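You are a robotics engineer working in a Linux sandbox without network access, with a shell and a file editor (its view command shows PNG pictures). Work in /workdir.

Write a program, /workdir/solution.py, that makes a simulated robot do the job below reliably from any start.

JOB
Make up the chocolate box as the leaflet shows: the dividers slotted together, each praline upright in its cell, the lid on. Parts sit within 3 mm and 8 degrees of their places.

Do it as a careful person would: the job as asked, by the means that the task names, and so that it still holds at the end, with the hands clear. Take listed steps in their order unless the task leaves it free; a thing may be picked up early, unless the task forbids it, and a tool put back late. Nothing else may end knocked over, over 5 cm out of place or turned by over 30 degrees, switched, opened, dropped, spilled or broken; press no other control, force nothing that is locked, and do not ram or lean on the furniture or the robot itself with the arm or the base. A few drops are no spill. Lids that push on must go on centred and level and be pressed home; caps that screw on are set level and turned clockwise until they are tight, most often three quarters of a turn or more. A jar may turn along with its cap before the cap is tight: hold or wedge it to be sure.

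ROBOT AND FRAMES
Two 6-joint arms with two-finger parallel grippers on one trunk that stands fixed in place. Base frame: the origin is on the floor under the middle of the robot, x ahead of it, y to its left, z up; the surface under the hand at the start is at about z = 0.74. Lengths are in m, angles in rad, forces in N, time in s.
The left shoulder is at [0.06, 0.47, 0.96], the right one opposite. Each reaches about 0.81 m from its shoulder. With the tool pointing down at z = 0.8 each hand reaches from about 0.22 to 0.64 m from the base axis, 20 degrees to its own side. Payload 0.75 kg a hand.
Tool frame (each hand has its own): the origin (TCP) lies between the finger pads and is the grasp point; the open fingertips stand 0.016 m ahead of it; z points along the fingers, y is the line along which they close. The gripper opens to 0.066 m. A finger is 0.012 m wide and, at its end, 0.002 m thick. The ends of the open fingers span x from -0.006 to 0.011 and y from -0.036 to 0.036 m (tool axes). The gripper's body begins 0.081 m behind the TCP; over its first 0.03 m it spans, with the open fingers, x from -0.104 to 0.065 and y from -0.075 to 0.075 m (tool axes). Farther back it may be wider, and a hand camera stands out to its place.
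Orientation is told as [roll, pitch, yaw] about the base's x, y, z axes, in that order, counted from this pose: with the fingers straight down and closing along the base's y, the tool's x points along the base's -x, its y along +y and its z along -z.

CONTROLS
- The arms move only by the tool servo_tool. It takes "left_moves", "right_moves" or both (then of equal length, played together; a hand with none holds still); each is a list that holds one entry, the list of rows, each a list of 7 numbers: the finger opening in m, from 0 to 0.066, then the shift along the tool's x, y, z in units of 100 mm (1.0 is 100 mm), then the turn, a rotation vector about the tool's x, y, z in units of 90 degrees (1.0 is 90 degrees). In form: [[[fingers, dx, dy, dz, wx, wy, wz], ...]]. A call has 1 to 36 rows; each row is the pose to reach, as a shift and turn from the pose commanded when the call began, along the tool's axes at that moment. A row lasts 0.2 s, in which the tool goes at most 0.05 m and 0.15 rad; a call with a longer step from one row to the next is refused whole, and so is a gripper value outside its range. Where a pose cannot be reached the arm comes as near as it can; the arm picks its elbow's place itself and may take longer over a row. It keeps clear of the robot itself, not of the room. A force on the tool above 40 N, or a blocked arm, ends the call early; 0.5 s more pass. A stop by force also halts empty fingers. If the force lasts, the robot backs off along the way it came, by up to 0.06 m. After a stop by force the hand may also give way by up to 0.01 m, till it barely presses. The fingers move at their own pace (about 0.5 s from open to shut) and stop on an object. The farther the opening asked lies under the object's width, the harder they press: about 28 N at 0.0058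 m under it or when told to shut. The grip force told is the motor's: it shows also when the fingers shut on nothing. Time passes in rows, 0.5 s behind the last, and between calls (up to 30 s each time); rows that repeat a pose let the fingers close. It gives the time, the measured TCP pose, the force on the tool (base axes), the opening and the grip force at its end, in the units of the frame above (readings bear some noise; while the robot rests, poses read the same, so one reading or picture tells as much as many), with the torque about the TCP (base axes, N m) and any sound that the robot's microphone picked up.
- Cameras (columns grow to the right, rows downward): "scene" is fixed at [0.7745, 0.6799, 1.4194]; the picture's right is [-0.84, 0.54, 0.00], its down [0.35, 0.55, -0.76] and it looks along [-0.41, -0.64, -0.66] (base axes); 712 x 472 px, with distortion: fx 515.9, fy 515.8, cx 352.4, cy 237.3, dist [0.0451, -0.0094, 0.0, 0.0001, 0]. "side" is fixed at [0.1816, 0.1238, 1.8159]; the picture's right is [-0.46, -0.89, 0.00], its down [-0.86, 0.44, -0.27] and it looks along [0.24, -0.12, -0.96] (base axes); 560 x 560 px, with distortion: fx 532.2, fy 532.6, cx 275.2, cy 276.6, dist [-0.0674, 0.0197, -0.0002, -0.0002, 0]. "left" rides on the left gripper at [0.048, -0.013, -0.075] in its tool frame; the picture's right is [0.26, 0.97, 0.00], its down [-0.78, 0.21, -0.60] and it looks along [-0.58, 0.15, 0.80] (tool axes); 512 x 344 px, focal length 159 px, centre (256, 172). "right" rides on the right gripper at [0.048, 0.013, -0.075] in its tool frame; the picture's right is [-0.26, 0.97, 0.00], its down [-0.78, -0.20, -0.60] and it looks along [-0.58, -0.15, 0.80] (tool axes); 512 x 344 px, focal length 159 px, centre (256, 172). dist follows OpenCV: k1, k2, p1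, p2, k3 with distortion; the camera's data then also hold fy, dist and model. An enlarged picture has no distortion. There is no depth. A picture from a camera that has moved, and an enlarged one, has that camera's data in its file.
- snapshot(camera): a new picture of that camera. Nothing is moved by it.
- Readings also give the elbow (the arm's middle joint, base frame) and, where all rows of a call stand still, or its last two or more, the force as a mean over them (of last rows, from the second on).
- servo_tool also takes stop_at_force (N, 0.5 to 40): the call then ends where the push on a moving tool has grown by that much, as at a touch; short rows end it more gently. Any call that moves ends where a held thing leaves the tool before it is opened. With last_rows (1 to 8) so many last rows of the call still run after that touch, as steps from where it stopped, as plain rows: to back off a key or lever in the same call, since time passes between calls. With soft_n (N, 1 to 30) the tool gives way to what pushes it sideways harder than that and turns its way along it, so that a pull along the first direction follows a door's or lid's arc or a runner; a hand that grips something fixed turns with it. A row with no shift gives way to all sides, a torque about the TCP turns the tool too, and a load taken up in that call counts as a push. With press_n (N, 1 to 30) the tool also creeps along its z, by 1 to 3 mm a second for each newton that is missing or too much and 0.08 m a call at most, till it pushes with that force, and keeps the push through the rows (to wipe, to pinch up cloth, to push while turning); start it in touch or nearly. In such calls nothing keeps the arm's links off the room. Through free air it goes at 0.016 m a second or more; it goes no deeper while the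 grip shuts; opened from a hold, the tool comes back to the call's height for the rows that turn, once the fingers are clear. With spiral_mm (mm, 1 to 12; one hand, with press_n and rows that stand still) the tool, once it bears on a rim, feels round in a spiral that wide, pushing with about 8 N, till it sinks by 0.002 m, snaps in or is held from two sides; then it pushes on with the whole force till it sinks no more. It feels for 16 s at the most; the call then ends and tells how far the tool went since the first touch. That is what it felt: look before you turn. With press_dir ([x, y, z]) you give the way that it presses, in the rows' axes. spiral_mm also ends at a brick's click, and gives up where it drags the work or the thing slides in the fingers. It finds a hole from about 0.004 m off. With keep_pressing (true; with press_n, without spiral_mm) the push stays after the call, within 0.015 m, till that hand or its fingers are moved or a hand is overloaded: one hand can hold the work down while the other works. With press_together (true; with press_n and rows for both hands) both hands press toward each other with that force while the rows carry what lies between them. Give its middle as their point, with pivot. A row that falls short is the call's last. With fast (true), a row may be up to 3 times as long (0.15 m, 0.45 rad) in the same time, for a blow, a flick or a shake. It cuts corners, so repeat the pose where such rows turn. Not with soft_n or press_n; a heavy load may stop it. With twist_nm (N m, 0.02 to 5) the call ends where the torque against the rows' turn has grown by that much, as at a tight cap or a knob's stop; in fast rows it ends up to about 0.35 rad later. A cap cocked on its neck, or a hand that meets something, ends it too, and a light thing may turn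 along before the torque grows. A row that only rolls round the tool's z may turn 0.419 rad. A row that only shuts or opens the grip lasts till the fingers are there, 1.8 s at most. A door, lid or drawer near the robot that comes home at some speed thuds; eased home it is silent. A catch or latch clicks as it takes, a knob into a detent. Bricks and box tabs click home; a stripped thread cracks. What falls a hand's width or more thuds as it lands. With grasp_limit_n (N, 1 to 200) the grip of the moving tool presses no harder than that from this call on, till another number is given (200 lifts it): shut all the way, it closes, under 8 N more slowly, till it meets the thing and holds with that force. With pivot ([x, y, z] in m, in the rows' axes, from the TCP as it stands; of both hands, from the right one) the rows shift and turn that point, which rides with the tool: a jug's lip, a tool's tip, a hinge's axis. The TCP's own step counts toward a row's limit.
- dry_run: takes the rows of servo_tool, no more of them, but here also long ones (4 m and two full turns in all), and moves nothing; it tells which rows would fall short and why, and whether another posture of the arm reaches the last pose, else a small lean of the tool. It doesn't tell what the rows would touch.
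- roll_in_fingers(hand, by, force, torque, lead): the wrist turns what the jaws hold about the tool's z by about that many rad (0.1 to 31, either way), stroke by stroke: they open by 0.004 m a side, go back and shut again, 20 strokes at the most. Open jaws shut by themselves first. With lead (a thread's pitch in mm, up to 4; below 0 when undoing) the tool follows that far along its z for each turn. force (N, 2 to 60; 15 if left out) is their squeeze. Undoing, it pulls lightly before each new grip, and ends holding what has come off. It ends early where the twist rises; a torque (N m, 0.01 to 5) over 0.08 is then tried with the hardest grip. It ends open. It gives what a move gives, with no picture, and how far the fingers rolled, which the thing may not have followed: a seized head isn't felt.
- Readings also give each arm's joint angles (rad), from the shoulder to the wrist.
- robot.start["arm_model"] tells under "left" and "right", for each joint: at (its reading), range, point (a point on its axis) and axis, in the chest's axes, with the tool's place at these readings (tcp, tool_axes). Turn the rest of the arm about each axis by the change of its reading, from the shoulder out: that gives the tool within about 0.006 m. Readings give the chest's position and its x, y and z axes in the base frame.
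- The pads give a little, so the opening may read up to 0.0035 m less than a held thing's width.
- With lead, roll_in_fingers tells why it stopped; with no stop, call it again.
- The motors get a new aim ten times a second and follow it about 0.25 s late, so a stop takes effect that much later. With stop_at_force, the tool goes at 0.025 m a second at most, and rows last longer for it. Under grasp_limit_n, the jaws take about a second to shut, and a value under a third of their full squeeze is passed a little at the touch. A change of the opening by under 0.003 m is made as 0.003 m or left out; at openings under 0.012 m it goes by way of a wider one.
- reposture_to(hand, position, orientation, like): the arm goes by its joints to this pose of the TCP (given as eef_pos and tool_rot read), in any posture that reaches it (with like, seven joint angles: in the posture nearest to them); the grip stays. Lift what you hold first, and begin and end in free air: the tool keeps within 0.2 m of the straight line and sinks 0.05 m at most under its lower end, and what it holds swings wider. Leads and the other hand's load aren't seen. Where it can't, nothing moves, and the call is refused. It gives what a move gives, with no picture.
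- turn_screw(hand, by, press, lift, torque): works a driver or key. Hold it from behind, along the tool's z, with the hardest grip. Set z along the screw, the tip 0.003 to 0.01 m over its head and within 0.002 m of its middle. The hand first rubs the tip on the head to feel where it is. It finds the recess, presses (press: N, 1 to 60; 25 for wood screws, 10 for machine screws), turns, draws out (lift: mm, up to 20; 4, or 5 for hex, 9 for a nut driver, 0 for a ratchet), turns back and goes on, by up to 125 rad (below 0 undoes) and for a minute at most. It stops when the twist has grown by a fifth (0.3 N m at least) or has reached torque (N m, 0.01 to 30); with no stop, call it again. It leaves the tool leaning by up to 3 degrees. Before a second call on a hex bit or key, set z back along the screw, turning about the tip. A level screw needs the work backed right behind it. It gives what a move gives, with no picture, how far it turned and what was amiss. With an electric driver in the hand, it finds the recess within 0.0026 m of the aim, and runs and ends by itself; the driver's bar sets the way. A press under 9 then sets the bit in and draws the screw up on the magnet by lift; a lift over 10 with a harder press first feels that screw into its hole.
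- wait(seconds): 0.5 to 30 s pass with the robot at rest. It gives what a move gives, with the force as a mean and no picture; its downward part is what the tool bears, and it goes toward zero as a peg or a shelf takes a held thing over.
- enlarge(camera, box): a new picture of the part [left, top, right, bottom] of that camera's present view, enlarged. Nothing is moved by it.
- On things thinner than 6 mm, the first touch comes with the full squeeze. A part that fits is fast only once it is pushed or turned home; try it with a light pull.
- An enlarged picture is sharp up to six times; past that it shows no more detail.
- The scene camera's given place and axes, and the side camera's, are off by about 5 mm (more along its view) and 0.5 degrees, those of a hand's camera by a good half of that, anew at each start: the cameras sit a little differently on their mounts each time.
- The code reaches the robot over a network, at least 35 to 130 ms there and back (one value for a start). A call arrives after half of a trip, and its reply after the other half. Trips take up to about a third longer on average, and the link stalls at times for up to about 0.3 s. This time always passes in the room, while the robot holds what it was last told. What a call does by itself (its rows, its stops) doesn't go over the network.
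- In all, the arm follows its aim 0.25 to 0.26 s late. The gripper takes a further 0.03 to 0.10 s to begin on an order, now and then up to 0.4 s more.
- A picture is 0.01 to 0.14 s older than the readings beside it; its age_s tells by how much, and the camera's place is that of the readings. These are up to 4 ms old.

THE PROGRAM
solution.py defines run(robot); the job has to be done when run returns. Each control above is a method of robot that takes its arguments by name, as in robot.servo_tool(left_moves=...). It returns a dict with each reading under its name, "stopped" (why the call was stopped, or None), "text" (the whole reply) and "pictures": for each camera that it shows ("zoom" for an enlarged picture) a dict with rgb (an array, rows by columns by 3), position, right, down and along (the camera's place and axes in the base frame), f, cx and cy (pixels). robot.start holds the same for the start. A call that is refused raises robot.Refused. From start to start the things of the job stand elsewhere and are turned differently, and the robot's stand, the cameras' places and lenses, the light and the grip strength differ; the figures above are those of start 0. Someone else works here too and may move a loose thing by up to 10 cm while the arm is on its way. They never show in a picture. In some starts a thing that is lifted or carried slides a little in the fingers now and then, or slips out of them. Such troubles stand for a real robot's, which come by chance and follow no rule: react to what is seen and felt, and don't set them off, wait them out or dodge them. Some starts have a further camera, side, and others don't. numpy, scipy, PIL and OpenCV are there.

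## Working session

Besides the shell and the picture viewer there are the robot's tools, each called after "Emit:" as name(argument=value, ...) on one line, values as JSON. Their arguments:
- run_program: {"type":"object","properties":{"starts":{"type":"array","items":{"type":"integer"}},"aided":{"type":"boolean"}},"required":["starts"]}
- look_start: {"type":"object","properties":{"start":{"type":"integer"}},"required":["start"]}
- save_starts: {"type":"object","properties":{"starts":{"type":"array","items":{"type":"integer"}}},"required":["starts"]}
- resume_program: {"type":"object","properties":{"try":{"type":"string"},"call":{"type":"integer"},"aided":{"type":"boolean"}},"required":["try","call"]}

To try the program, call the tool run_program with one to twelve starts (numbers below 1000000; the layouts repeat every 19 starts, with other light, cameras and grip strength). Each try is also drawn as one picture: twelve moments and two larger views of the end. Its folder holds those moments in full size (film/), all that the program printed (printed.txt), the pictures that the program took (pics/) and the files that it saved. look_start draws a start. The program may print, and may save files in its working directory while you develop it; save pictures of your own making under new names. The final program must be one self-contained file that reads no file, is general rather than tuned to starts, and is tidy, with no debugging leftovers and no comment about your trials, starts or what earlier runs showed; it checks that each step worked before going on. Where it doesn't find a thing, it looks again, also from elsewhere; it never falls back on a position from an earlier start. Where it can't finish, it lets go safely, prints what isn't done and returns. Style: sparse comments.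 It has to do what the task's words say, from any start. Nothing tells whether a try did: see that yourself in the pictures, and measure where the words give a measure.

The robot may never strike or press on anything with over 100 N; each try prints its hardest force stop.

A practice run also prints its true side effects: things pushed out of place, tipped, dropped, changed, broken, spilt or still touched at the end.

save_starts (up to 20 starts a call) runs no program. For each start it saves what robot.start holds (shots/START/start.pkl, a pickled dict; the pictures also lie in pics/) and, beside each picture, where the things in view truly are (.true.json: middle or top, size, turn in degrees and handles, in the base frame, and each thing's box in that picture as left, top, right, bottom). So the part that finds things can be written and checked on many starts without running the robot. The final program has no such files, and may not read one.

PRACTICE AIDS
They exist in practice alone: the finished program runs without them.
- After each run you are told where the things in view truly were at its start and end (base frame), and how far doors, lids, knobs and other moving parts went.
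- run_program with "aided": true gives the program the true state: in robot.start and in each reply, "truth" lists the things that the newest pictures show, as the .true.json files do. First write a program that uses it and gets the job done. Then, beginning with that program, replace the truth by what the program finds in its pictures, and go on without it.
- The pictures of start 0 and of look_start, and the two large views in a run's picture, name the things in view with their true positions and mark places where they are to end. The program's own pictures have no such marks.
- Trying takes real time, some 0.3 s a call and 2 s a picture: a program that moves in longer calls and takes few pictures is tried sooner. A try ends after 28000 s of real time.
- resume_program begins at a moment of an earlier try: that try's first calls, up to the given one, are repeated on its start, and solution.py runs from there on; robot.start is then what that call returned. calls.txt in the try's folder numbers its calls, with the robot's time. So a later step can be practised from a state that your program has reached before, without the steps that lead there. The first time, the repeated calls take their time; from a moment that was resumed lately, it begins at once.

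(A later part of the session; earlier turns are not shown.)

```bash
cd /workdir && cat src/80_pralines.py src/55_pralines_seen.py
```

```text
# ---------------------------------------------------------------- pralines

# As the leaflet shows it: the box's x runs to the right, and the far row comes first.
FILLING = [(colour, Pose([0.04 * k - 0.06, y, FLOOR + CUP_HEIGHT]))
           for y, row in ((0.02, (RED, GOLD, BLUE, WHITE)), (-0.02, (BLUE, WHITE, GOLD, RED)))
           for k, colour in enumerate(row)]
GENTLE = 4
PACKING_DEPTH, TURNING_DEPTH = -1 * MM, 4 * MM
YAWS = np.arange(0, 360, 7.5) * DEG
UPRIGHT, LYING = 14 * DEG, 55 * DEG
IN_FINGERS = (1.5 * MM, 1.5 * MM, 1.5 * MM, 0.06, 0.06, 1e-3)
IN_CELL = (4 * MM, 4 * MM, 0.3 * MM, 0.01, 0.01, 1e-3)


def around(centre, R, depth, aside=0):
    """Tool pose whose fingertips reach depth past the centre, and stand so far aside of it."""
    return Pose(centre - R @ (PAD - [aside, 0, depth]), R)


def beside_box(point):
    """How far a point (box axes) lies outside the box's walls."""
    return (np.abs(point[:2]) - [81.5 * MM, 41.5 * MM]).max()


def cell_clearance(place, points, spare=1):
    """How far the lowest of these points (box axes) stays above what surrounds a cell; spare widens the surroundings."""
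    inside = (np.abs(points[:, :2] - place.p[:2]) < (19 - spare * np.array([2.5, 1])) * MM).all(1)
    over_wall = (np.abs(points[:, :2]) > (np.array([79, 39]) - spare) * MM).any(1)
    return (points[:, 2] - np.where(over_wall, RIM, np.where(inside, FLOOR, FLOOR + DIVIDER_HEIGHT))).min()


class PralineWork:
    """Finds the pralines, stands fallen ones up and sets them in their cells."""

    def __init__(self, table):
        self.table, self.arm = table, table.right
        self.loose, self.held, self.errand, self.lost_at, self.delivered = [], None, None, None, False
        self.grips = 0

    def use(self, arm):
        self.arm = arm
        self.table.park(self.table.right if arm is self.table.left else self.table.left)
        return arm

    def choose_hand(self, point):
        """The right hand, unless the point is a stretch for it or close behind the box, and easier for the left one."""
        table = self.table
        ways = [(arm.chain.shoulder - point) * [1, 1, 0] for arm in table.arms]
        left_free, right_free = (beside_box(table.box.inv @ (point + 0.02 * way / norm(way))) > 4 * MM for way in ways)
        if left_free and not right_free and norm(ways[0]) < 0.62 and beside_box(table.box.inv @ point) > 0:
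            return self.use(table.left)
        return self.use(table.left if norm(ways[1]) > max(norm(ways[0]), 0.68) else table.right)

    # ------------------------------------------------------------ looking

    def examine(self, point):
        table, arm = self.table, self.choose_hand(point)
        table.chart()
        poses = [table.viewpoint(arm, point, 0.17, side, slant)
                 for side, slant in ((0, 0), (0.8, 0.4), (-0.8, 0.4), (0.4, 0.4), (-0.4, 0.4), (0, 0.5))]
        poses = [pose for pose in poses if pose and table.clearance(pose, WIDE) > 0.02]

        def worth(pair):
            a, b = ((pose @ arm.mount).p - point for pose in pair)
            hidden = sum(max(0, 1 - beside_box(table.box.inv @ (point + 0.016 * ray / ray[2])) / 0.012) for ray in (a, b))
            return min(norm(a / norm(a) - b / norm(b)), 0.6) - 1.5 * (norm(a) + norm(b)) - 0.5 * hidden

        arm.opening = WIDE
        poses = max(combinations(poses, 2), key=worth, default=poses)
        views = [table.zoom(arm, [point], 0.03) for pose in poses if table.visit(arm, pose)]
        if not views:
            log('no view of',point*1e3)  #DBG
            return None
        sweet = Praline(views, point)
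        if not sweet.real and 0 < len(self.lacking()) < 3:
            sweet = Praline(views, point, self.lacking(), others=[(BOX, table.box)])
        log('examine',[v.n for v in views],(point*1e3).round(),sweet.colour,sweet.pose.p*1e3,round(sweet.pose.tilt/DEG),round(sweet.quality,2),round(sweet.fit.share,2)); [keep(v,[(PRALINE[sweet.colour],sweet.pose)],[sweet.fit]) for v in views]  #DBG
        return sweet if sweet.real and abs(sweet.pose.p[2] - TABLE - 0.014) < 0.012 else None

    def note(self, sweet):
        if sweet and all(norm(sweet.pose.p - other.pose.p) > 0.015 for other in self.loose):
            self.loose.append(sweet)
        self.table.sweets = [each.pose.p for each in self.loose]

    def forget(self, sweet):
        self.loose = [each for each in self.loose if each is not sweet]
        self.note(None)

    def unfilled(self):
        return [(colour, place) for colour, place in FILLING if all(place is not at for _, at in self.table.packed)]

    def lacking(self):
        """The colours of the pralines that are neither packed nor known; one that lies cup up may be of any."""
        plain = Counter(sweet.colour for sweet in self.loose if sweet.pose.tilt < 110 * DEG)
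        lacking = Counter(colour for colour, _ in self.unfilled()) - plain
        return list(lacking) if lacking.total() + plain.total() > len(self.loose) else []

    def collect(self, points, tried):
        """Examines these places until all pralines are known; tells whether they are."""
        for point in points:
            known = [(sweet.pose.p, 0.018) for sweet in self.loose] + [(other, 0.01) for other in tried]
            if self.lacking() and all(norm((point - other)[:2]) > near for other, near in known):
                tried.append(point)
                self.note(self.examine(point))
        return not self.lacking()

    def search(self, near=None):
        table, tried = self.table, []
        near = np.r_[table.right.chain.shoulder[:2] + [0.38, 0.25] if near is None else near[:2], TABLE]
        arm = self.choose_hand(near)
        arm.opening, self.lost_at = WIDE, None
        for views in table.searches(arm, near):
            box = table.box_in(views)
            if box and not alike(box, table.box):
                table.box = box
            if self.collect(table.sweets_in(views), tried):
                return True
            self.use(arm)
        return False

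    def from_above(self, *angles):
        """Both hands' views of the box, the left one's with the first of these sides and rolls that it reaches."""
        table = self.table
        return table.overlook(lambda: [table.viewpoint(table.left, table.box.p + UP * RIM, 0.21, side, roll=roll, ahead=0.25)
                                       for side, roll in angles])

    def take_stock(self):
        if not self.collect(list(self.table.sweets), []):
            self.search()

    # ------------------------------------------------------------ taking

    def holds(self):
        return self.arm.opening == 0 and 0.018 < self.arm.gap < 0.031

    def close_on(self, pose, tool):
        arm = self.arm
        arm.opening = 0.038
        arm.line(tool + UP * 0.02, tool + UP * 0.012, step=0.008)
        arm.line(tool, step=0.006)
        arm.trim(tool, PAD, (1.2, 1.2, 0.9), 12)
        self.held = Pose(arm.pose.inv @ pose.p * [1, 0, 1], arm.pose.R.T @ pose.R)
        arm.grip(0, grasp_limit_n=GENTLE)
        self.grips += 1
        log('  gripped',round(arm.gap*1e3,1),self.held.p*1e3,arm.reply[arm.side+'_grip_force'])  #DBG
        if not self.holds():
            arm.grip(0.038)
            arm.line(arm.pose + UP * 0.03)

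    def take(self, sweet, errand, *grip):
        """Lifts a praline off the table, with a grip as for around; errand is what is to be done with it."""
        table, arm, centre = self.table, self.arm, sweet.pose.p
        self.forget(sweet)
        arm.opening, self.lost_at, self.errand = 0.05, centre, errand
        table.travel(arm, around(centre, *grip) + UP * 0.035)
        view = table.zoom(arm, [centre], 0.028)
        seen = Praline([view], centre, [sweet.colour], [sweet.pose.R[:, 2]], 2 * MM, [(BOX, table.box)])
        log('take',sweet.colour,view.n,(seen.pose.p-centre)*1e3,round(seen.pose.tilt/DEG),round(seen.quality,2),round(seen.fit.share,2)); keep(view,[(PRALINE[sweet.colour],seen.pose)],[seen.fit])  #DBG
        if seen.real:
            ray = seen.pose.p - view.pose.p
            centre = seen.pose.p + ray * 0.75 * (centre - seen.pose.p)[2] / ray[2]
            self.close_on(Pose(centre, sweet.pose.R), around(centre, *grip))
        if self.holds():
            arm.line(arm.pose + UP * 0.012, arm.pose + UP * 0.045, step=0.012)

    def can_work(self, tool):
        return self.table.clearance(tool, 0.04) > 1.5 * MM and self.reaches(tool, 0.59)

    def reaches(self, tool, most):
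        return self.arm.can(tool, most) and self.arm.can(tool + UP * 0.045, most)

    def awkwardness(self, tool):
        twist = wrap(heading(tool.R[:, 1]) - np.pi / 2 - self.arm.bearing(tool.p))
        return (max(self.arm.stretch(tool) - 0.55, 0) / 0.025) ** 2 + 0.3 * twist ** 2

    # ------------------------------------------------------------ standing up

    def stand_up(self, sweet, stuck=()):
        """Takes a praline to a free spot, as near to upright as one turn of the wrist allows."""
        axis, options = sweet.pose.R[:, 2], []
        self.choose_hand(sweet.pose.p)
        for yaw in YAWS:
            for lean in np.r_[-40:30:10, 30:56:5] * DEG:
                R = pointing_down(yaw, lean)
                cost = 6 * (R[:, 1] @ axis) ** 2 + self.awkwardness(around(sweet.pose.p, R, TURNING_DEPTH)) + lean ** 2
                for end in np.arange(-40, 46, 5) * DEG:
                    left = np.arccos(np.clip((pointing_down(yaw, end) @ R.T @ axis)[2], -1, 1))
                    options.append((cost + 8 * left + end ** 2, yaw, lean, end))
        self.table.chart(sweet.pose.p)
        can_take = cache(lambda yaw, lean: self.can_work(around(sweet.pose.p, pointing_down(yaw, lean), TURNING_DEPTH)))
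        spot = cache(self.free_spot)
        for _, yaw, lean, end in sorted(options):
            if can_take(yaw, lean) and spot(end):
                log('stand_up',round(sweet.pose.tilt/DEG),(np.array([yaw,lean,end])/DEG).round(),spot(end)[0]*1e3)  #DBG
                errand = partial(self.set_down, sweet.colour, *spot(end))
                return self.take(sweet, errand, pointing_down(yaw, lean), TURNING_DEPTH)
        return self.pick_out(sweet, [*stuck, sweet])

    def pick_out(self, sweet, stuck):
        """Takes a hemmed-in praline to a free spot by any grip of either hand, or else moves what is in the way."""
        table, options = self.table, []
        for self.arm, yaw, lean, roll in product(table.arms, YAWS, np.arange(-4, 5) * 10 * DEG, np.arange(-2, 3) * 10 * DEG):
            R = pointing_down(yaw, lean) @ turn([roll, 0, 0])
            cost = self.awkwardness(around(sweet.pose.p, R, 0)) + lean ** 2 + 20 * roll ** 2
            options += [(cost + abs(aside) / 4, self.arm, (R, 2 * MM, aside * MM)) for aside in (0, -4, 4)]
        for _, self.arm, grip in sorted(options, key=lambda option: option[0]):
            if self.can_work(around(sweet.pose.p, *grip)):
                log('PICK_OUT',self.arm.side,sweet.colour,table.box.inv@sweet.pose.p*1e3,round(sweet.pose.tilt/DEG),(np.arcsin(grip[0][2,:2])/DEG).round(),grip[2]*1e3)  #DBG
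                self.use(self.arm)
                return self.take(sweet, partial(self.set_down, sweet.colour, *self.free_spot(0)), *grip)
        neighbour = self.in_the_way(sweet, stuck)
        if neighbour:
            return self.stand_up(neighbour, stuck)
        if alike(table.box, table.work_spot()):
            raise Trouble("a praline is out of reach")
        log('MAKE_ROOM')  #DBG
        return table.set_out()

    def in_the_way(self, sweet, stuck):
        """The praline, if any, that lies right beside this one or where the leaning hand has to be."""
        hand = sweet.pose.p - about_z(self.choose_hand(sweet.pose.p).bearing(sweet.pose.p)) @ [0.08, 0, 0]
        distances = {each: min(norm(each.pose.p - hand), 2 * norm(each.pose.p - sweet.pose.p))
                     for each in self.loose if each not in stuck}
        log('IN_THE_WAY',self.table.box.inv@sweet.pose.p*1e3,list(distances.values()))  #DBG
        return min(distances, key=distances.get) if min(distances.values(), default=1) < 0.1 else None

    def free_spot(self, lean):
        """A point on open ground, and tool axes with this lean that reach it."""
        for point in self.table.open_ground(self.arm):
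            tools = [around(point + UP * 0.014, pointing_down(yaw, lean), TURNING_DEPTH) for yaw in YAWS[::2]]
            for tool in sorted(tools, key=self.awkwardness)[:12]:
                if self.can_work(tool):
                    return point, tool.R
        return None

    def set_down(self, colour, point, R):
        arm = self.arm
        lower = -corners(PRALINE[colour], Pose(R=R @ self.held.R))[:, 2].min()
        tool = Pose(point + UP * (lower + 2 * MM) - R @ self.held.p, R)
        arm.carry(tool + UP * 0.05)
        arm.line(tool, step=0.008)
        arm.trim(tool, PAD, (9, 9, 1.5), 4)
        arm.grip(0.04)
        arm.line(arm.pose + UP * 0.04)
        sweet = self.examine(point + UP * CUP_HEIGHT)
        if sweet and sweet.pose.tilt < 30 * DEG:
            sweet.pose = Pose(sweet.pose.p)
        self.note(sweet)
        self.lost_at, self.grips = None if sweet else point, 0

    # ------------------------------------------------------------ packing

    def lowering(self, place, tool, gap=0.025):
        """The tool raised till its slightly opened fingers clear the cell, and by how much; leaning, it wanders more."""
        spare = 0.5 * MM + 4 * MM * norm(tool.R[:2, 2])
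        rise = max(0, spare - cell_clearance(place, (self.table.box.inv @ tool) @ finger_points(max(gap, 0.025) + 0.0035)))
        return tool + UP * rise, rise

    def plan(self, sweet, place):
        """Cost and tool axes for taking and for setting down, with the same lean."""
        table, options = self.table, []
        table.chart(sweet.pose.p)
        for lean in np.arange(0, 41, 5) * DEG:
            ends = [self.lowering(place, around(table.box @ place.p, pointing_down(yaw, lean), PACKING_DEPTH))
                    for yaw in table.box.yaw + YAWS[::2]]
            ends = [(self.awkwardness(tool) + fall / (4 * MM), tool) for tool, fall in ends]
            ends.sort(key=lambda each: each[0])
            starts = [around(sweet.pose.p, pointing_down(yaw, lean), PACKING_DEPTH) for yaw in YAWS[::2]]
            starts.sort(key=self.awkwardness)
            end = next((each for each in ends[:8] if self.reaches(each[1], 0.595)), None)
            start = next((tool for tool in starts[:14] if self.can_work(tool)), None)
            if start and end:
                options.append((end[0] + 0.5 * self.awkwardness(start) + 5 * lean ** 2, start.R, end[1].R))
        return min(options, key=lambda option: option[0], default=None)

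    def pack(self, colour, place):
        self.delivered, self.grips = False, 0
        for _ in range(40):
            try:
                if self.holds():
                    self.errand()
                elif self.lost_at is not None:
                    self.retrieve(colour, place)
< truncated lines 284-329 >
...@fit.pose.p*1e3,round(fit.pose.tilt/DEG),round(fit.share,2)); keep(view,[(PRALINE[colour],fit.pose)],[fit])  #DBG
        if fit.share > 0.4:
            self.held.p = arm.pose.inv @ fit.pose.p * [1, 0.5, 1]
        return self.release(place, R)

    def release(self, place, R):
        table, arm = self.table, self.arm
        at = self.held.p - [0.4 * MM, 0, 0]
        tool, fall = self.lowering(place, Pose(table.box @ place.p + UP * 1.5 * MM - R @ at, R), arm.gap)
        self.delivered, self.lost_at = True, None
        for attempt in range(3):
            if attempt:
                arm.line(arm.pose + UP * 0.03, step=0.008)
                arm.anchor()
            goal = tool + UP * (0.5 + attempt) * MM
            arm.line(goal + UP * 0.012, step=0.008)
            arm.trim(goal + UP * 0.012, at, (1, 1, 2), 6)
            arm.line(goal, step=0.004)
            if arm.trim(goal, at, (0.6, 0.6, 1), 12):
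                break
        log('  release',round(fall*1e3+1.5,1),(table.box.inv@(arm.pose@at)-place.p)*1e3,arm.force)  #DBG
        arm.relax(arm.gap + 0.0032)
        log('  opened',round(arm.gap*1e3,1),(table.box.inv@(arm.pose@at)-place.p)*1e3)  #DBG
        arm.line(arm.pose + UP * 0.02, step=0.007)
        arm.opening = WIDE
        arm.line(arm.pose + UP * 0.03)

    def in_cell(self, views, colour, place):
        box = self.table.box
        others = [(BOX, box)] + [(shape, box @ at) for shape, at in self.table.packed if norm(at.p - place.p) > MM]
        return Fit(views, PRALINE[colour], box @ place, [CUP, colour], IN_CELL, (6, 3, 1.5, 1), others=others)

    def locate(self, colour, place):
        """Where the praline stands in its cell, or None."""
        table, arm = self.table, self.arm
        for side in (None, 0, 0.7, -0.7):
            if side is not None:
                arm.opening = WIDE
                table.visit(arm, table.viewpoint(arm, table.box @ place.p, 0.16, side))
            if not self.see_box(arm):
                table.find_box(arm)
                continue
            view = table.zoom(arm, [table.box @ place.p], 0.02)
            fit = self.in_cell([view], colour, place)
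            log('  LANDED',colour,view.n,(table.box.inv@fit.pose.p-place.p)*1e3,round(fit.share,2),fit.count,true_miss(table,colour,place)); keep(view,[(PRALINE[colour],fit.pose)],[fit])  #DBG
            if fit.share > 0.3:
                return fit.pose
        return None

    def settle(self, colour, place):
        """Tells whether the praline stands in its cell."""
        pose = self.locate(colour, place)
        self.delivered, self.lost_at = False, None if pose else self.table.box.p
        return pose is not None

    # ------------------------------------------------------------ after a slip

    def retrieve(self, colour, place):
        """Looks for a lost praline on the table, unless it was lost over its cell, and then in the box."""
        if not self.delivered and self.search(self.lost_at):
            return None
        for _ in range(8):
            sweet = self.stray()
            if not sweet or sweet.colour == colour and sweet.pose.tilt < LYING and norm(sweet.pose.p - place.p) < 0.011:
                self.choose_hand(self.table.box.p)
                self.delivered, self.lost_at = self.delivered or self.locate(colour, place) is not None, None
                return None
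            self.arm, self.delivered, self.lost_at = self.table.left, False, self.table.box.p
            with suppress(Stopped):
                self.fish_out(sweet)
            if self.holds():
                return self.table.park(self.table.right)
        raise Trouble("a praline could not be lifted out of the box")

    def stray(self):
        """A praline (box axes) that has fallen into a cell or onto the dividers, or None."""
        table, views = self.table, []
        table.station()
        for roll in (1.3, -1.3):
            views.append(self.from_above((0, roll), (0, roll / 2), (0, 0))[0])
            views[-1].pose = table.box.inv @ views[-1].pose
        points = [place.p for _, place in self.unfilled()]
        points += list(np.array(cuboid(range(-60, 61, 20), (-20, 0, 20), (35,))) * MM)
        found = [Praline(views, point, self.lacking() or DOMES, others=[(BOX, Pose())] + table.packed) for point in points]
        packed = [place.p for shape, place in table.packed if shape in PRALINE.values()]
        found = [sweet for sweet in found if sweet.real and 0.01 < sweet.pose.p[2] < 0.042
                 and all(norm(sweet.pose.p - other) > 0.015 for other in packed)]
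        log('STRAY',[v.n for v in views],[(s.colour,(s.pose.p*1e3).round().tolist(),round(s.pose.tilt/DEG),round(float(s.quality),2),round(s.fit.share,2)) for s in sorted(found,key=lambda s:-s.quality-s.fit.share)[:4]],true_stray(table,views,self.lacking()))  #DBG
        return max(found, key=lambda sweet: sweet.quality + sweet.fit.share, default=None)

    def fish_out(self, sweet):
        """Lifts a praline out of the box; where the fingers don't fit round it, it is only nudged to where they do."""
        table, arm = self.table, self.arm
        place = min((place for _, place in FILLING), key=lambda each: norm(each.p - sweet.pose.p))
        first = last = sweet.pose.p - UP * 2 * MM
        gap, yaws = 0.029, YAWS[::2]
        if sweet.pose.p[2] < 22 * MM:
            miss, to_wall = sweet.pose.p - place.p, np.sign(place.p) * (np.abs(place.p) > [0.04, 0, 1])
            across = min(np.eye(3)[:2], key=lambda axis: abs(axis @ miss) + 2 * MM * abs(axis @ to_wall))
            if abs(across @ miss) > 2.5 * MM and sweet.pose.tilt < LYING:
                log('  FISH nudge',miss*across*1e3)  #DBG
                return self.nudge(sweet.colour, place, miss * across)
            first = place.p + miss * [1, 1, 0] + UP * 6 * MM
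            last = first - (miss + to_wall * MM) * across - UP * 7 * MM
            gap, yaws = 0.0265, heading(across) + np.array([-90, 90]) * DEG

        def cost(R):
            tool = around(last, R, 0)
            rub = max(0, -cell_clearance(place, tool @ finger_points(gap), 0))
            return not self.reaches(table.box @ tool, 0.6), rub / MM + self.awkwardness(table.box @ tool)

        R = min(map(pointing_down, yaws), key=cost)
        table.chart()
        self.errand = partial(self.set_down, sweet.colour, *self.free_spot(0))
        arm.opening = gap
        table.travel(arm, table.box @ around(first, R, -0.03))
        if not self.see_box(arm):
            return None
        for point, tries in ((first + UP * 0.012, 12), (first, 3), (last, 2)):
            arm.line(table.box @ around(point, R, 0), step=0.003)
            arm.trim(table.box @ around(point, R, 0), PAD, (0.6, 0.6, 0.8), tries)
        log('  FISH',round(heading(-R[:,0])/DEG),round(gap*1e3,1),round(arm.gap*1e3,1),last*1e3,(table.box.inv@(arm.pose@PAD)-last)*1e3,arm.force)  #DBG
        held = arm.pose.inv @ table.box @ sweet.pose
        self.held = Pose(held.p * [1, 0, 1], held.R)
        arm.grip(0, grasp_limit_n=GENTLE)
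        log('    shut',round(arm.gap*1e3,1),table.box.inv@(arm.pose@PAD)*1e3)  #DBG
        if not self.holds():
            arm.relax(gap)
        return arm.line(arm.pose + UP * 0.02, arm.pose + UP * 0.05, step=0.007)

    # ------------------------------------------------------------ centring, with the left hand

    def off_centre(self, tolerance):
        """Colours, places and misses of the pralines that stand off the middle of their cells."""
        table = self.table
        views = self.from_above((0, 0), (0.4, 0), (-0.4, 0))
        fits = [(colour, place, self.in_cell(views, colour, place)) for colour, place in FILLING]
        misses = [(colour, place, (table.box.inv @ fit.pose.p - place.p) * [1, 1, 0])
                  for colour, place, fit in fits if fit.share > 0.25]
        for c,p,f in fits: log(' CELL',c,views[0].n,views[1].n,p.p[:2]*1e3,(table.box.inv@f.pose.p-p.p)*1e3,round(f.share,2),f.count,true_miss(table,c,p)); [keep(v,[(PRALINE[c],f.pose)],[f]) for v in views]  #DBG
        return [each for each in misses if norm(each[2]) > tolerance]

    def nudge(self, colour, place, miss):
        """Takes the dome loosely between the fingertips, as low as the cell allows, and closes them over the middle."""
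        table, arm = self.table, self.table.left
        radii, heights = np.array(DOMES[colour]).T * MM
        yaw = round(heading(miss) / (45 * DEG)) * 45 * DEG
        for height in np.arange(4 * MM, heights[-1] - 2 * MM, 0.3 * MM):
            gap = 2 * np.interp(height, heights, radii) + 2.6 * MM
            ways = [around(place.p + UP * height, pointing_down(yaw + side * 90 * DEG), 0) for side in (-1, 1)]
            points = np.vstack([(tool + shift) @ finger_points(gap) for tool in ways for shift in (0, 0.7 * miss)])
            if cell_clearance(place, points) > -MM:
                break
        homeward = arm.chain.shoulder - table.box.p
        tool = max(ways, key=lambda way: (arm.can(table.box @ way, 0.6), (table.box @ way).R[:, 0] @ homeward))
        arm.opening = gap
        table.travel(arm, table.box @ (tool + 0.7 * miss) + UP * 0.03)
        if not self.see_box(arm):
            return
        for shift, tries in ((0.7 * miss + UP * 0.012, 12), (0.7 * miss, 3), (0, 8)):
            arm.line(table.box @ (tool + shift), step=0.004)
            arm.trim(table.box @ (tool + shift), PAD, (0.6, 0.6, 0.8), tries)
            log('  nudge at',(table.box.inv@(arm.pose@PAD)-place.p)*1e3,(arm.pose@PAD-table.box@(tool+shift)@PAD)*1e3,round(arm.gap*1e3,1),arm.force)  #DBG
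        arm.relax(gap - 5 * MM, grasp_limit_n=GENTLE)
        grabbed=arm.gap,arm.reply['left_grip_force']  #DBG
        arm.relax(max(gap, arm.gap + 0.0032))
        log('  NUDGE',colour,place.p[:2]*1e3,miss*1e3,round(yaw/DEG),round(height*1e3,1),round(gap*1e3,1),round(grabbed[0]*1e3,1),grabbed[1],(table.box.inv@(arm.pose@PAD)-place.p)*1e3,round(arm.gap*1e3,1),arm.reply['left_grip_force'])  #DBG
        arm.line(arm.pose + UP * 0.015, arm.pose + UP * 0.04, step=0.007)

def along_axis(p, axis):
    """A pose with this z axis."""
    spin = np.cross(UP, axis) if axis[2] > -0.9999 else np.array([1.0, 0, 0])
    return Pose(p, turn(spin / (norm(spin) + 1e-9) * np.arccos(np.clip(axis[2], -1, 1))))


def directions(count):
    z, angle = np.linspace(1, -1, count), np.arange(count) * 2.39996
    return np.c_[np.sqrt(1 - z * z) * np.cos(angle), np.sqrt(1 - z * z) * np.sin(angle), z]


class Patch:
    """The part of a view around a point, seen straight on, rated for cup and for each dome; others' colours don't count."""

    SIDE, GRAIN = 84, 0.7 * MM

    def __init__(self, view, point, others):
        self.eye, distance = view.pose.p, norm(point - view.pose.p)
        self.pose = along_axis(self.eye, (point - self.eye) / distance)
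        self.f = distance / self.GRAIN
        u = (np.arange(2 * self.SIDE) - self.SIDE + 0.5) / 2 / self.f
        pixels = view.project(self.pose @ (np.dstack([*np.meshgrid(u, u), np.ones((len(u), len(u)))]) * distance))
        rgb, shown = view.colours(pixels), view.shows(pixels)
        pale = likeness(rgb, WHITE)
        outskirts = shown & (np.hypot(*np.meshgrid(u, u)) * distance > 0.02)
        ground = np.percentile(pale[outskirts], 70) if shown.mean() > 0.5 else 9
        maps = {stuff: likeness(rgb, stuff) for stuff in (CUP, RED, GOLD, BLUE)}
        coloured = np.maximum.reduce(list(maps.values()))
        maps[WHITE] = 0.35 * (1 - coloured) + 0.65 * ramp(pale - ground, 0.1, 0.3) * (1 - coloured)
        for stuff in (RED, GOLD, BLUE):
            maps[stuff] = np.maximum(maps[stuff], 0.5 * ramp(rgb.max(-1), 215, 245) * ramp(pale - ground, 0.1, 0.3))
        shrink = partial(cv2.resize, dsize=(self.SIDE, self.SIDE), interpolation=cv2.INTER_AREA)
        self.maps = {stuff: shrink(((2 * like - 1) * shown).astype(np.float32)) for stuff, like in maps.items()}
        for part, pose in [(part, pose) for shape, pose in others for part in shape if part.stuff in maps]:
            self.maps[part.stuff] -= self.mask(part, pose) * np.maximum(self.maps[part.stuff], 0)

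    def mask(self, part, pose):
        q = self.pose.inv @ (pose @ part.corners)
        pixels = q[:, :2] / q[:, 2:] * self.f + (self.SIDE - 1) / 2
        outline = cv2.convexHull(np.round(pixels * 8).astype(np.int32))
        return cv2.fillConvexPoly(np.zeros((self.SIDE, self.SIDE), np.uint8), outline, 1, cv2.LINE_8, 3)

    def masks(self, colour, pose):
        """Where the cup and the dome would show."""
        cup, dome = (self.mask(part, pose) for part in PRALINE[colour])
        if (self.eye - pose.p) @ pose.R[:, 2] > 0:
            return cup > dome, dome > 0
        return cup > 0, dome > cup

    def score(self, colour, pose):
        cup, dome = self.masks(colour, pose)
        return (self.maps[CUP][cup].sum() + self.maps[colour][dome].sum()) * (self.GRAIN / (12.3 * MM)) ** 2 / np.pi

    def match(self, colour, pose):
        """Best score with the praline shifted across the view, and the ray to it there."""
        edge = self.SIDE // 2 - 24
        scores = sum(cv2.matchTemplate(self.maps[stuff], mask[edge:-edge, edge:-edge].astype(np.float32), cv2.TM_CCORR)
                     for stuff, mask in zip((CUP, colour), self.masks(colour, pose)))
        _, best, _, at = cv2.minMaxLoc(scores)
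        return best, self.pose.R @ np.r_[(np.array(at) - edge) / self.f, 1]


def nearest_point(eyes, rays, guess):
    """Where the rays meet, leaning on the guess's height."""
    rows = [np.eye(3) - np.outer(ray, ray) / (ray @ ray) for ray in rays]
    prior = np.diag([1e-6, 1e-6, 0.02])
    return np.linalg.solve(sum(rows) + prior, sum(row @ eye for row, eye in zip(rows, eyes)) + prior @ guess)


class Praline:
    """Colour and pose of the praline near a point; real tells whether there is one."""

    def __init__(self, views, point, colours=tuple(DOMES), axes=directions(120), height=5 * MM, others=()):
        patches, found = [Patch(view, point, others) for view in views], []
        for colour in colours:
            for axis in axes:
                scores, rays = zip(*[patch.match(colour, along_axis(point, axis)) for patch in patches])
                found.append((sum(scores), colour, axis, rays))
        found.sort(key=lambda each: -each[0])
        self.quality, sigma = -9, (height, height, height, 0.2, 0.2, 1e-3)
        for _, colour, axis, rays in found[:4]:
            guess = along_axis(nearest_point([patch.eye for patch in patches], rays, point), axis)
            fit = Fit(views, PRALINE[colour], guess, [CUP, colour], sigma, (2.5, 1.5, 1), 2 * MM, others)
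            quality = np.mean([patch.score(colour, fit.pose) for patch in patches])
            if quality > self.quality:
                self.quality, self.colour, self.pose, self.fit = quality, colour, fit.pose, fit
        self.real = self.fit.share > 0.25 and max(self.quality, 0) + self.fit.share > 0.65
```

```bash
cd /workdir && cat src/60_cell.py; ls runs/062_start283/pics | tail -30
```

```text
# ---------------------------------------------------------------- the robot at its table

HIGH = 0.87
CALIBRATION_VIEWS = [(0, 0, 0, 0.27), (0.5, 0, 0.8, 0.2), (0.5, 0.25, -1.0, 0.28), (0, 0.1, -1.5, 0.25),
                     (-0.5, 0, -0.8, 0.2), (-0.5, 0.25, 1.0, 0.28), (0, 0.1, 1.5, 0.2), (0, 0.35, 0, 0.22)]
SURVEY_POINTS = [(0.3, 0.52), (0.5, 0.52), (0.54, 0.28), (0.4, 0.36), (0.26, 0.33), (0.27, 0.17), (0.34, 0.04), (0.52, 0.05)]


def lowest(pose):
    return min((pose @ hull)[:, 2].min() for hull in HAND_HULLS + finger_hulls(WIDE))


def corners(shape, pose):
    return pose @ np.vstack([part.corners for part in shape])


def level(pose, z):
    return flat(*pose.p[:2], z, pose.yaw)


def turned_like(pose, model):
    """The one of a symmetric thing's two poses that lies nearer to the model's."""
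    return pose if pose.R[:, 0] @ model.R[:, 0] >= 0 else pose @ flat(0, 0, 0, np.pi)


class Cell:
    def __init__(self, robot):
        self.robot = robot
        self.left, self.right = self.arms = [Arm(robot, side) for side in ("left", "right")]
        self.fixed_cameras = [name for name in ("scene", "side") if name in robot.start["pictures"]]
        self.box = None

    def view_of(self, picture, arm=None):
        view = View(picture)
        if arm:
            view.rgb *= arm.balance
            view.q = arm.chain.joints(view.pose @ arm.given_mount.inv, arm.q)
            view.q = arm.q if view.q is None else view.q
            view.pose = arm.chain.pose(view.q + arm.offsets) @ arm.mount
        self.mask(view, arm)
        PICS.append(dict(picture,rgb=cv2.imencode('.png',picture['rgb'],[16,6])[1],pose=(view.pose.p,view.pose.R),hidden=cv2.imencode('.png',view.hidden)[1],tag=(getattr(self,'tag',''),arm and arm.side),arms=[(a.pose.p,a.pose.R,a.gap) for a in self.arms])); view.n=len(PICS)-1  #DBG
        return view

    def mask(self, view, arm):
        view.hidden[:] = 0
        for each in self.arms:
            hulls = [view.pose @ arm.mount.inv @ hull for hull in finger_hulls(arm.gap)] if each is arm else each.hulls()
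            for hull in hulls:
                if view.depth(hull).min() > (-1 if each is arm else 0):
                    view.paint(view.hidden, hull)

    def look(self, arm):
        return self.view_of(self.robot.snapshot(camera=arm.side)["pictures"][arm.side], arm)

    def look_fixed(self):
        return [self.view_of(self.robot.snapshot(camera=name)["pictures"][name]) for name in self.fixed_cameras]

    def zoom(self, arm, points, margin=8 * MM):
        lens = arm.lens
        lens.pose = arm.camera
        depth = np.maximum(lens.depth(points), 0.04)[:, None]
        pixels, spare = lens.project(points), margin * lens.f / depth
        low, high = np.clip((pixels - spare).min(0), 0, lens.size), np.clip((pixels + spare).max(0), 0, lens.size)
        half = lens.size / 2 * np.clip(((high - low) / lens.size).max(), 1 / 6, 1)
        middle = np.clip((low + high) / 2, half, lens.size - half)
        box = [int(round(v)) for v in (*(middle - half), *(middle + half))]
        return self.view_of(self.robot.enlarge(camera=arm.side, box=box)["pictures"]["zoom"], arm)

    def viewpoint(self, arm, target, distance, side=0.0, slant=0.0, roll=0.0, ahead=0.15):
        """A pose from which the hand's camera sees the target; more slanted and farther off as the reach demands."""
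        for far in distance * np.array([1, 1.25, 1.55, 1.9]):
            spot, poses = arm.mount.p + far * np.array([-np.sin(ahead), 0, np.cos(ahead)]), []
            for lean in np.arange(0, 1.2, 0.05):
                R = about_z(arm.bearing(target) + side) @ turn([0, -lean, 0]) @ pointing_down(roll)
                pose = Pose(target - R @ spot, R)
                if len(poses) <= round(slant / 0.05) and lowest(pose) > TABLE + 0.065 and arm.can(pose, 0.57):
                    poses.append(pose)
            if poses:
                return poses[-1]
        return None

    def travel(self, arm, goal, **options):
        """Up, across and down, clear of everything on the table."""
        reach = 0.015 if min(lowest(goal), lowest(arm.pose)) < TABLE + 0.055 else 0.1
        if norm((goal.p - arm.pose.p)[:2]) < reach and norm(turn_of(goal.R @ arm.pose.R.T)) < 0.15:
            return arm.line(goal, **options)
        self.rise(arm)
        arm.swing(goal + UP * max(0, HIGH - 0.05 - lowest(goal)))
        if lowest(goal) < HIGH - 0.05:
            arm.line(goal, **options)

    def visit(self, arm, pose):
        """Goes to a viewpoint, if there is one; tells whether the hand got there."""
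        try:
            return pose is not None and not self.travel(arm, pose)
        except Stopped:
            return False

    def rise(self, arm):
        missing = HIGH - 0.05 - lowest(arm.pose)
        if missing > 5 * MM:
            arm.line(arm.pose + UP * missing)

    def park(self, arm):
        pose = Pose(arm.chain.shoulder + [0.25, 0, 0.02], pointing_down(0))
        if norm(pose.p - arm.pose.p) > 0.03:
            self.travel(arm, pose)

    def calibrate(self):
        """Finds the box, and from several views of it the joints' offsets and the cameras' mounts."""
        for arm in self.arms:
            self.park(arm)
        candidates = box_candidates(self.look_fixed())
        for _ in range(7):
            for arm in self.arms:
                arm.offsets, arm.mount = np.zeros(6), arm.given_mount
            candidates = candidates or box_candidates(self.survey())
            if candidates:
                self.box, sightings = candidates.pop(0), []
                # The last round shows that the box has not been moved meanwhile.
                rounds = (self.left, 8, 5), (self.right, 8, 5), (self.left, 2, 1)
                if all(self.calibrate_arm(arm, sightings, views) >= needed for arm, views, needed in rounds):
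                    return
                candidates = box_candidates(self.look_fixed()) if len(sightings) > 2 else candidates
        raise Trouble("the box is not found")

    def calibrate_arm(self, arm, sightings, count):
        """Adds sightings of the box; tells how many of them agree with the rest."""
        tips, before, misfit = [], len(sightings), np.zeros(0)
        for number, (side, slant, roll, distance) in enumerate(CALIBRATION_VIEWS[:count]):
            if not self.visit(arm, self.viewpoint(arm, self.box.p + UP * RIM / 2, distance, side, slant, roll)):
                continue
            if count > 2 and len(tips) < 3:
                tips.append(self.zoom(arm, corners(fingertips(arm.gap), arm.pose + arm.pose.R[:, 2] * 0.008), 0))
                self.find_fingertips(arm, tips)
            view = self.look(arm)
            guesses = [self.box] if len(sightings) > before else box_candidates([view])
            fits = [Fit([view], BOX, turned_like(guess, self.box), [RED], FREE, (20, 12, 6, 3), 4 * MM)
                    for guess in guesses if norm(guess.p - self.box.p) < 0.13]
            fit = max(fits, key=lambda f: f.share, default=None)
            log('cal',arm.side,number,view.n,fit and (fit.pose,round(fit.share,2)))  #DBG
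            if fit and fit.share > 0.5:
                view = self.zoom(arm, corners(BOX, fit.pose))
                fit = Fit([view], BOX, fit.pose, [RED], FREE, (4, 2, 1))
                log('   ',view.n,fit.pose,round(fit.share,2),fit.count)  #DBG
                if fit.share > 0.7 and fit.count > 150:
                    spread = np.linalg.inv(fit.info + 1e-3 * np.eye(6)) + np.diag([0.4 * MM] * 3 + [0.08 * DEG] * 3) ** 2
                    sightings.append((arm, view.q, view.pose.inv @ fit.pose, np.linalg.cholesky(np.linalg.inv(spread)).T))
                    misfit = self.adjust(sightings)
                    log('    misfit',misfit.round(1))  #DBG
            if number >= 2 and len(sightings) == before or (misfit > 8).any():
                break
        self.park(arm)
        return 0 if (misfit > 8).any() else (misfit[before:] < 3).sum()

    def find_fingertips(self, arm, views):
        tip = np.array(cuboid((-14, 18), (-8, 12), (3, 24))) * MM + [0, arm.gap / 2, 0]
        for view in views:
            view.pose = arm.given_mount
            view.hidden[:] = 1
            for s in (-1, 1):
                view.paint(view.hidden, tip * [1, s, 1], 0)
        fit = Fit(views, fingertips(arm.gap), Pose(), [DARK], [4 * MM] * 3 + [1e-4] * 3, (5, 3, 1.5, 1), 0.7 * MM)
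        log('tips',fit.pose,round(fit.share,2))  #DBG
        arm.mount_guess = (fit.pose.inv @ arm.given_mount, 0.4 * MM) if fit.share > 0.6 else (arm.given_mount, 3 * MM)

    def adjust(self, sightings):
        arms = [arm for arm in self.arms if any(s[0] is arm for s in sightings)]
        scale = np.concatenate([[3 * DEG] * 6 + [arm.mount_guess[1]] * 3 + [0.3 * DEG] * 3 for arm in arms]
                               + [[0.1, 0.1, 0.5]])
        guess = self.box

        def misses(x):
            values = x * scale
            for arm, own in zip(arms, values[:-3].reshape(-1, 12)):
                arm.offsets, arm.mount = own[:6], moved(own[6:]) @ arm.mount_guess[0]
            self.box = flat(*(guess.p[:2] + values[-3:-1]), TABLE, guess.yaw + values[-1])
            return np.concatenate([weight @ ((arm.chain.pose(q + arm.offsets) @ arm.mount @ seen).inv @ self.box).vector
                                   for arm, q, seen, weight in sightings] + [x])

        x = least_squares(misses, np.zeros(len(scale)), loss="soft_l1", f_scale=2, diff_step=None, ftol=1e-4).x
        return np.sqrt((misses(x)[:-len(x)].reshape(-1, 6) ** 2).mean(1))

    def survey(self, arms=None):
        views = []
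        for arm in arms or self.arms:
            for x, y in SURVEY_POINTS:
                if self.visit(arm, self.viewpoint(arm, np.array([x, y * arm.outward, TABLE]), 0.3)):
                    views.append(self.look(arm))
            self.park(arm)
        return views


591_zoom.json
591_zoom.png
593_zoom.json
593_zoom.png
594_zoom.json
594_zoom.png
597_zoom.json
597_zoom.png
598_zoom.json
598_zoom.png
600_zoom.json
600_zoom.png
601_zoom.json
601_zoom.png
603_left.json
603_left.png
605_zoom.json
605_zoom.png
608_zoom.json
608_zoom.png
616_zoom.json
616_zoom.png
617_zoom.json
617_zoom.png
619_zoom.json
619_zoom.png
620_zoom.json
620_zoom.png
631_zoom.json
631_zoom.png
```

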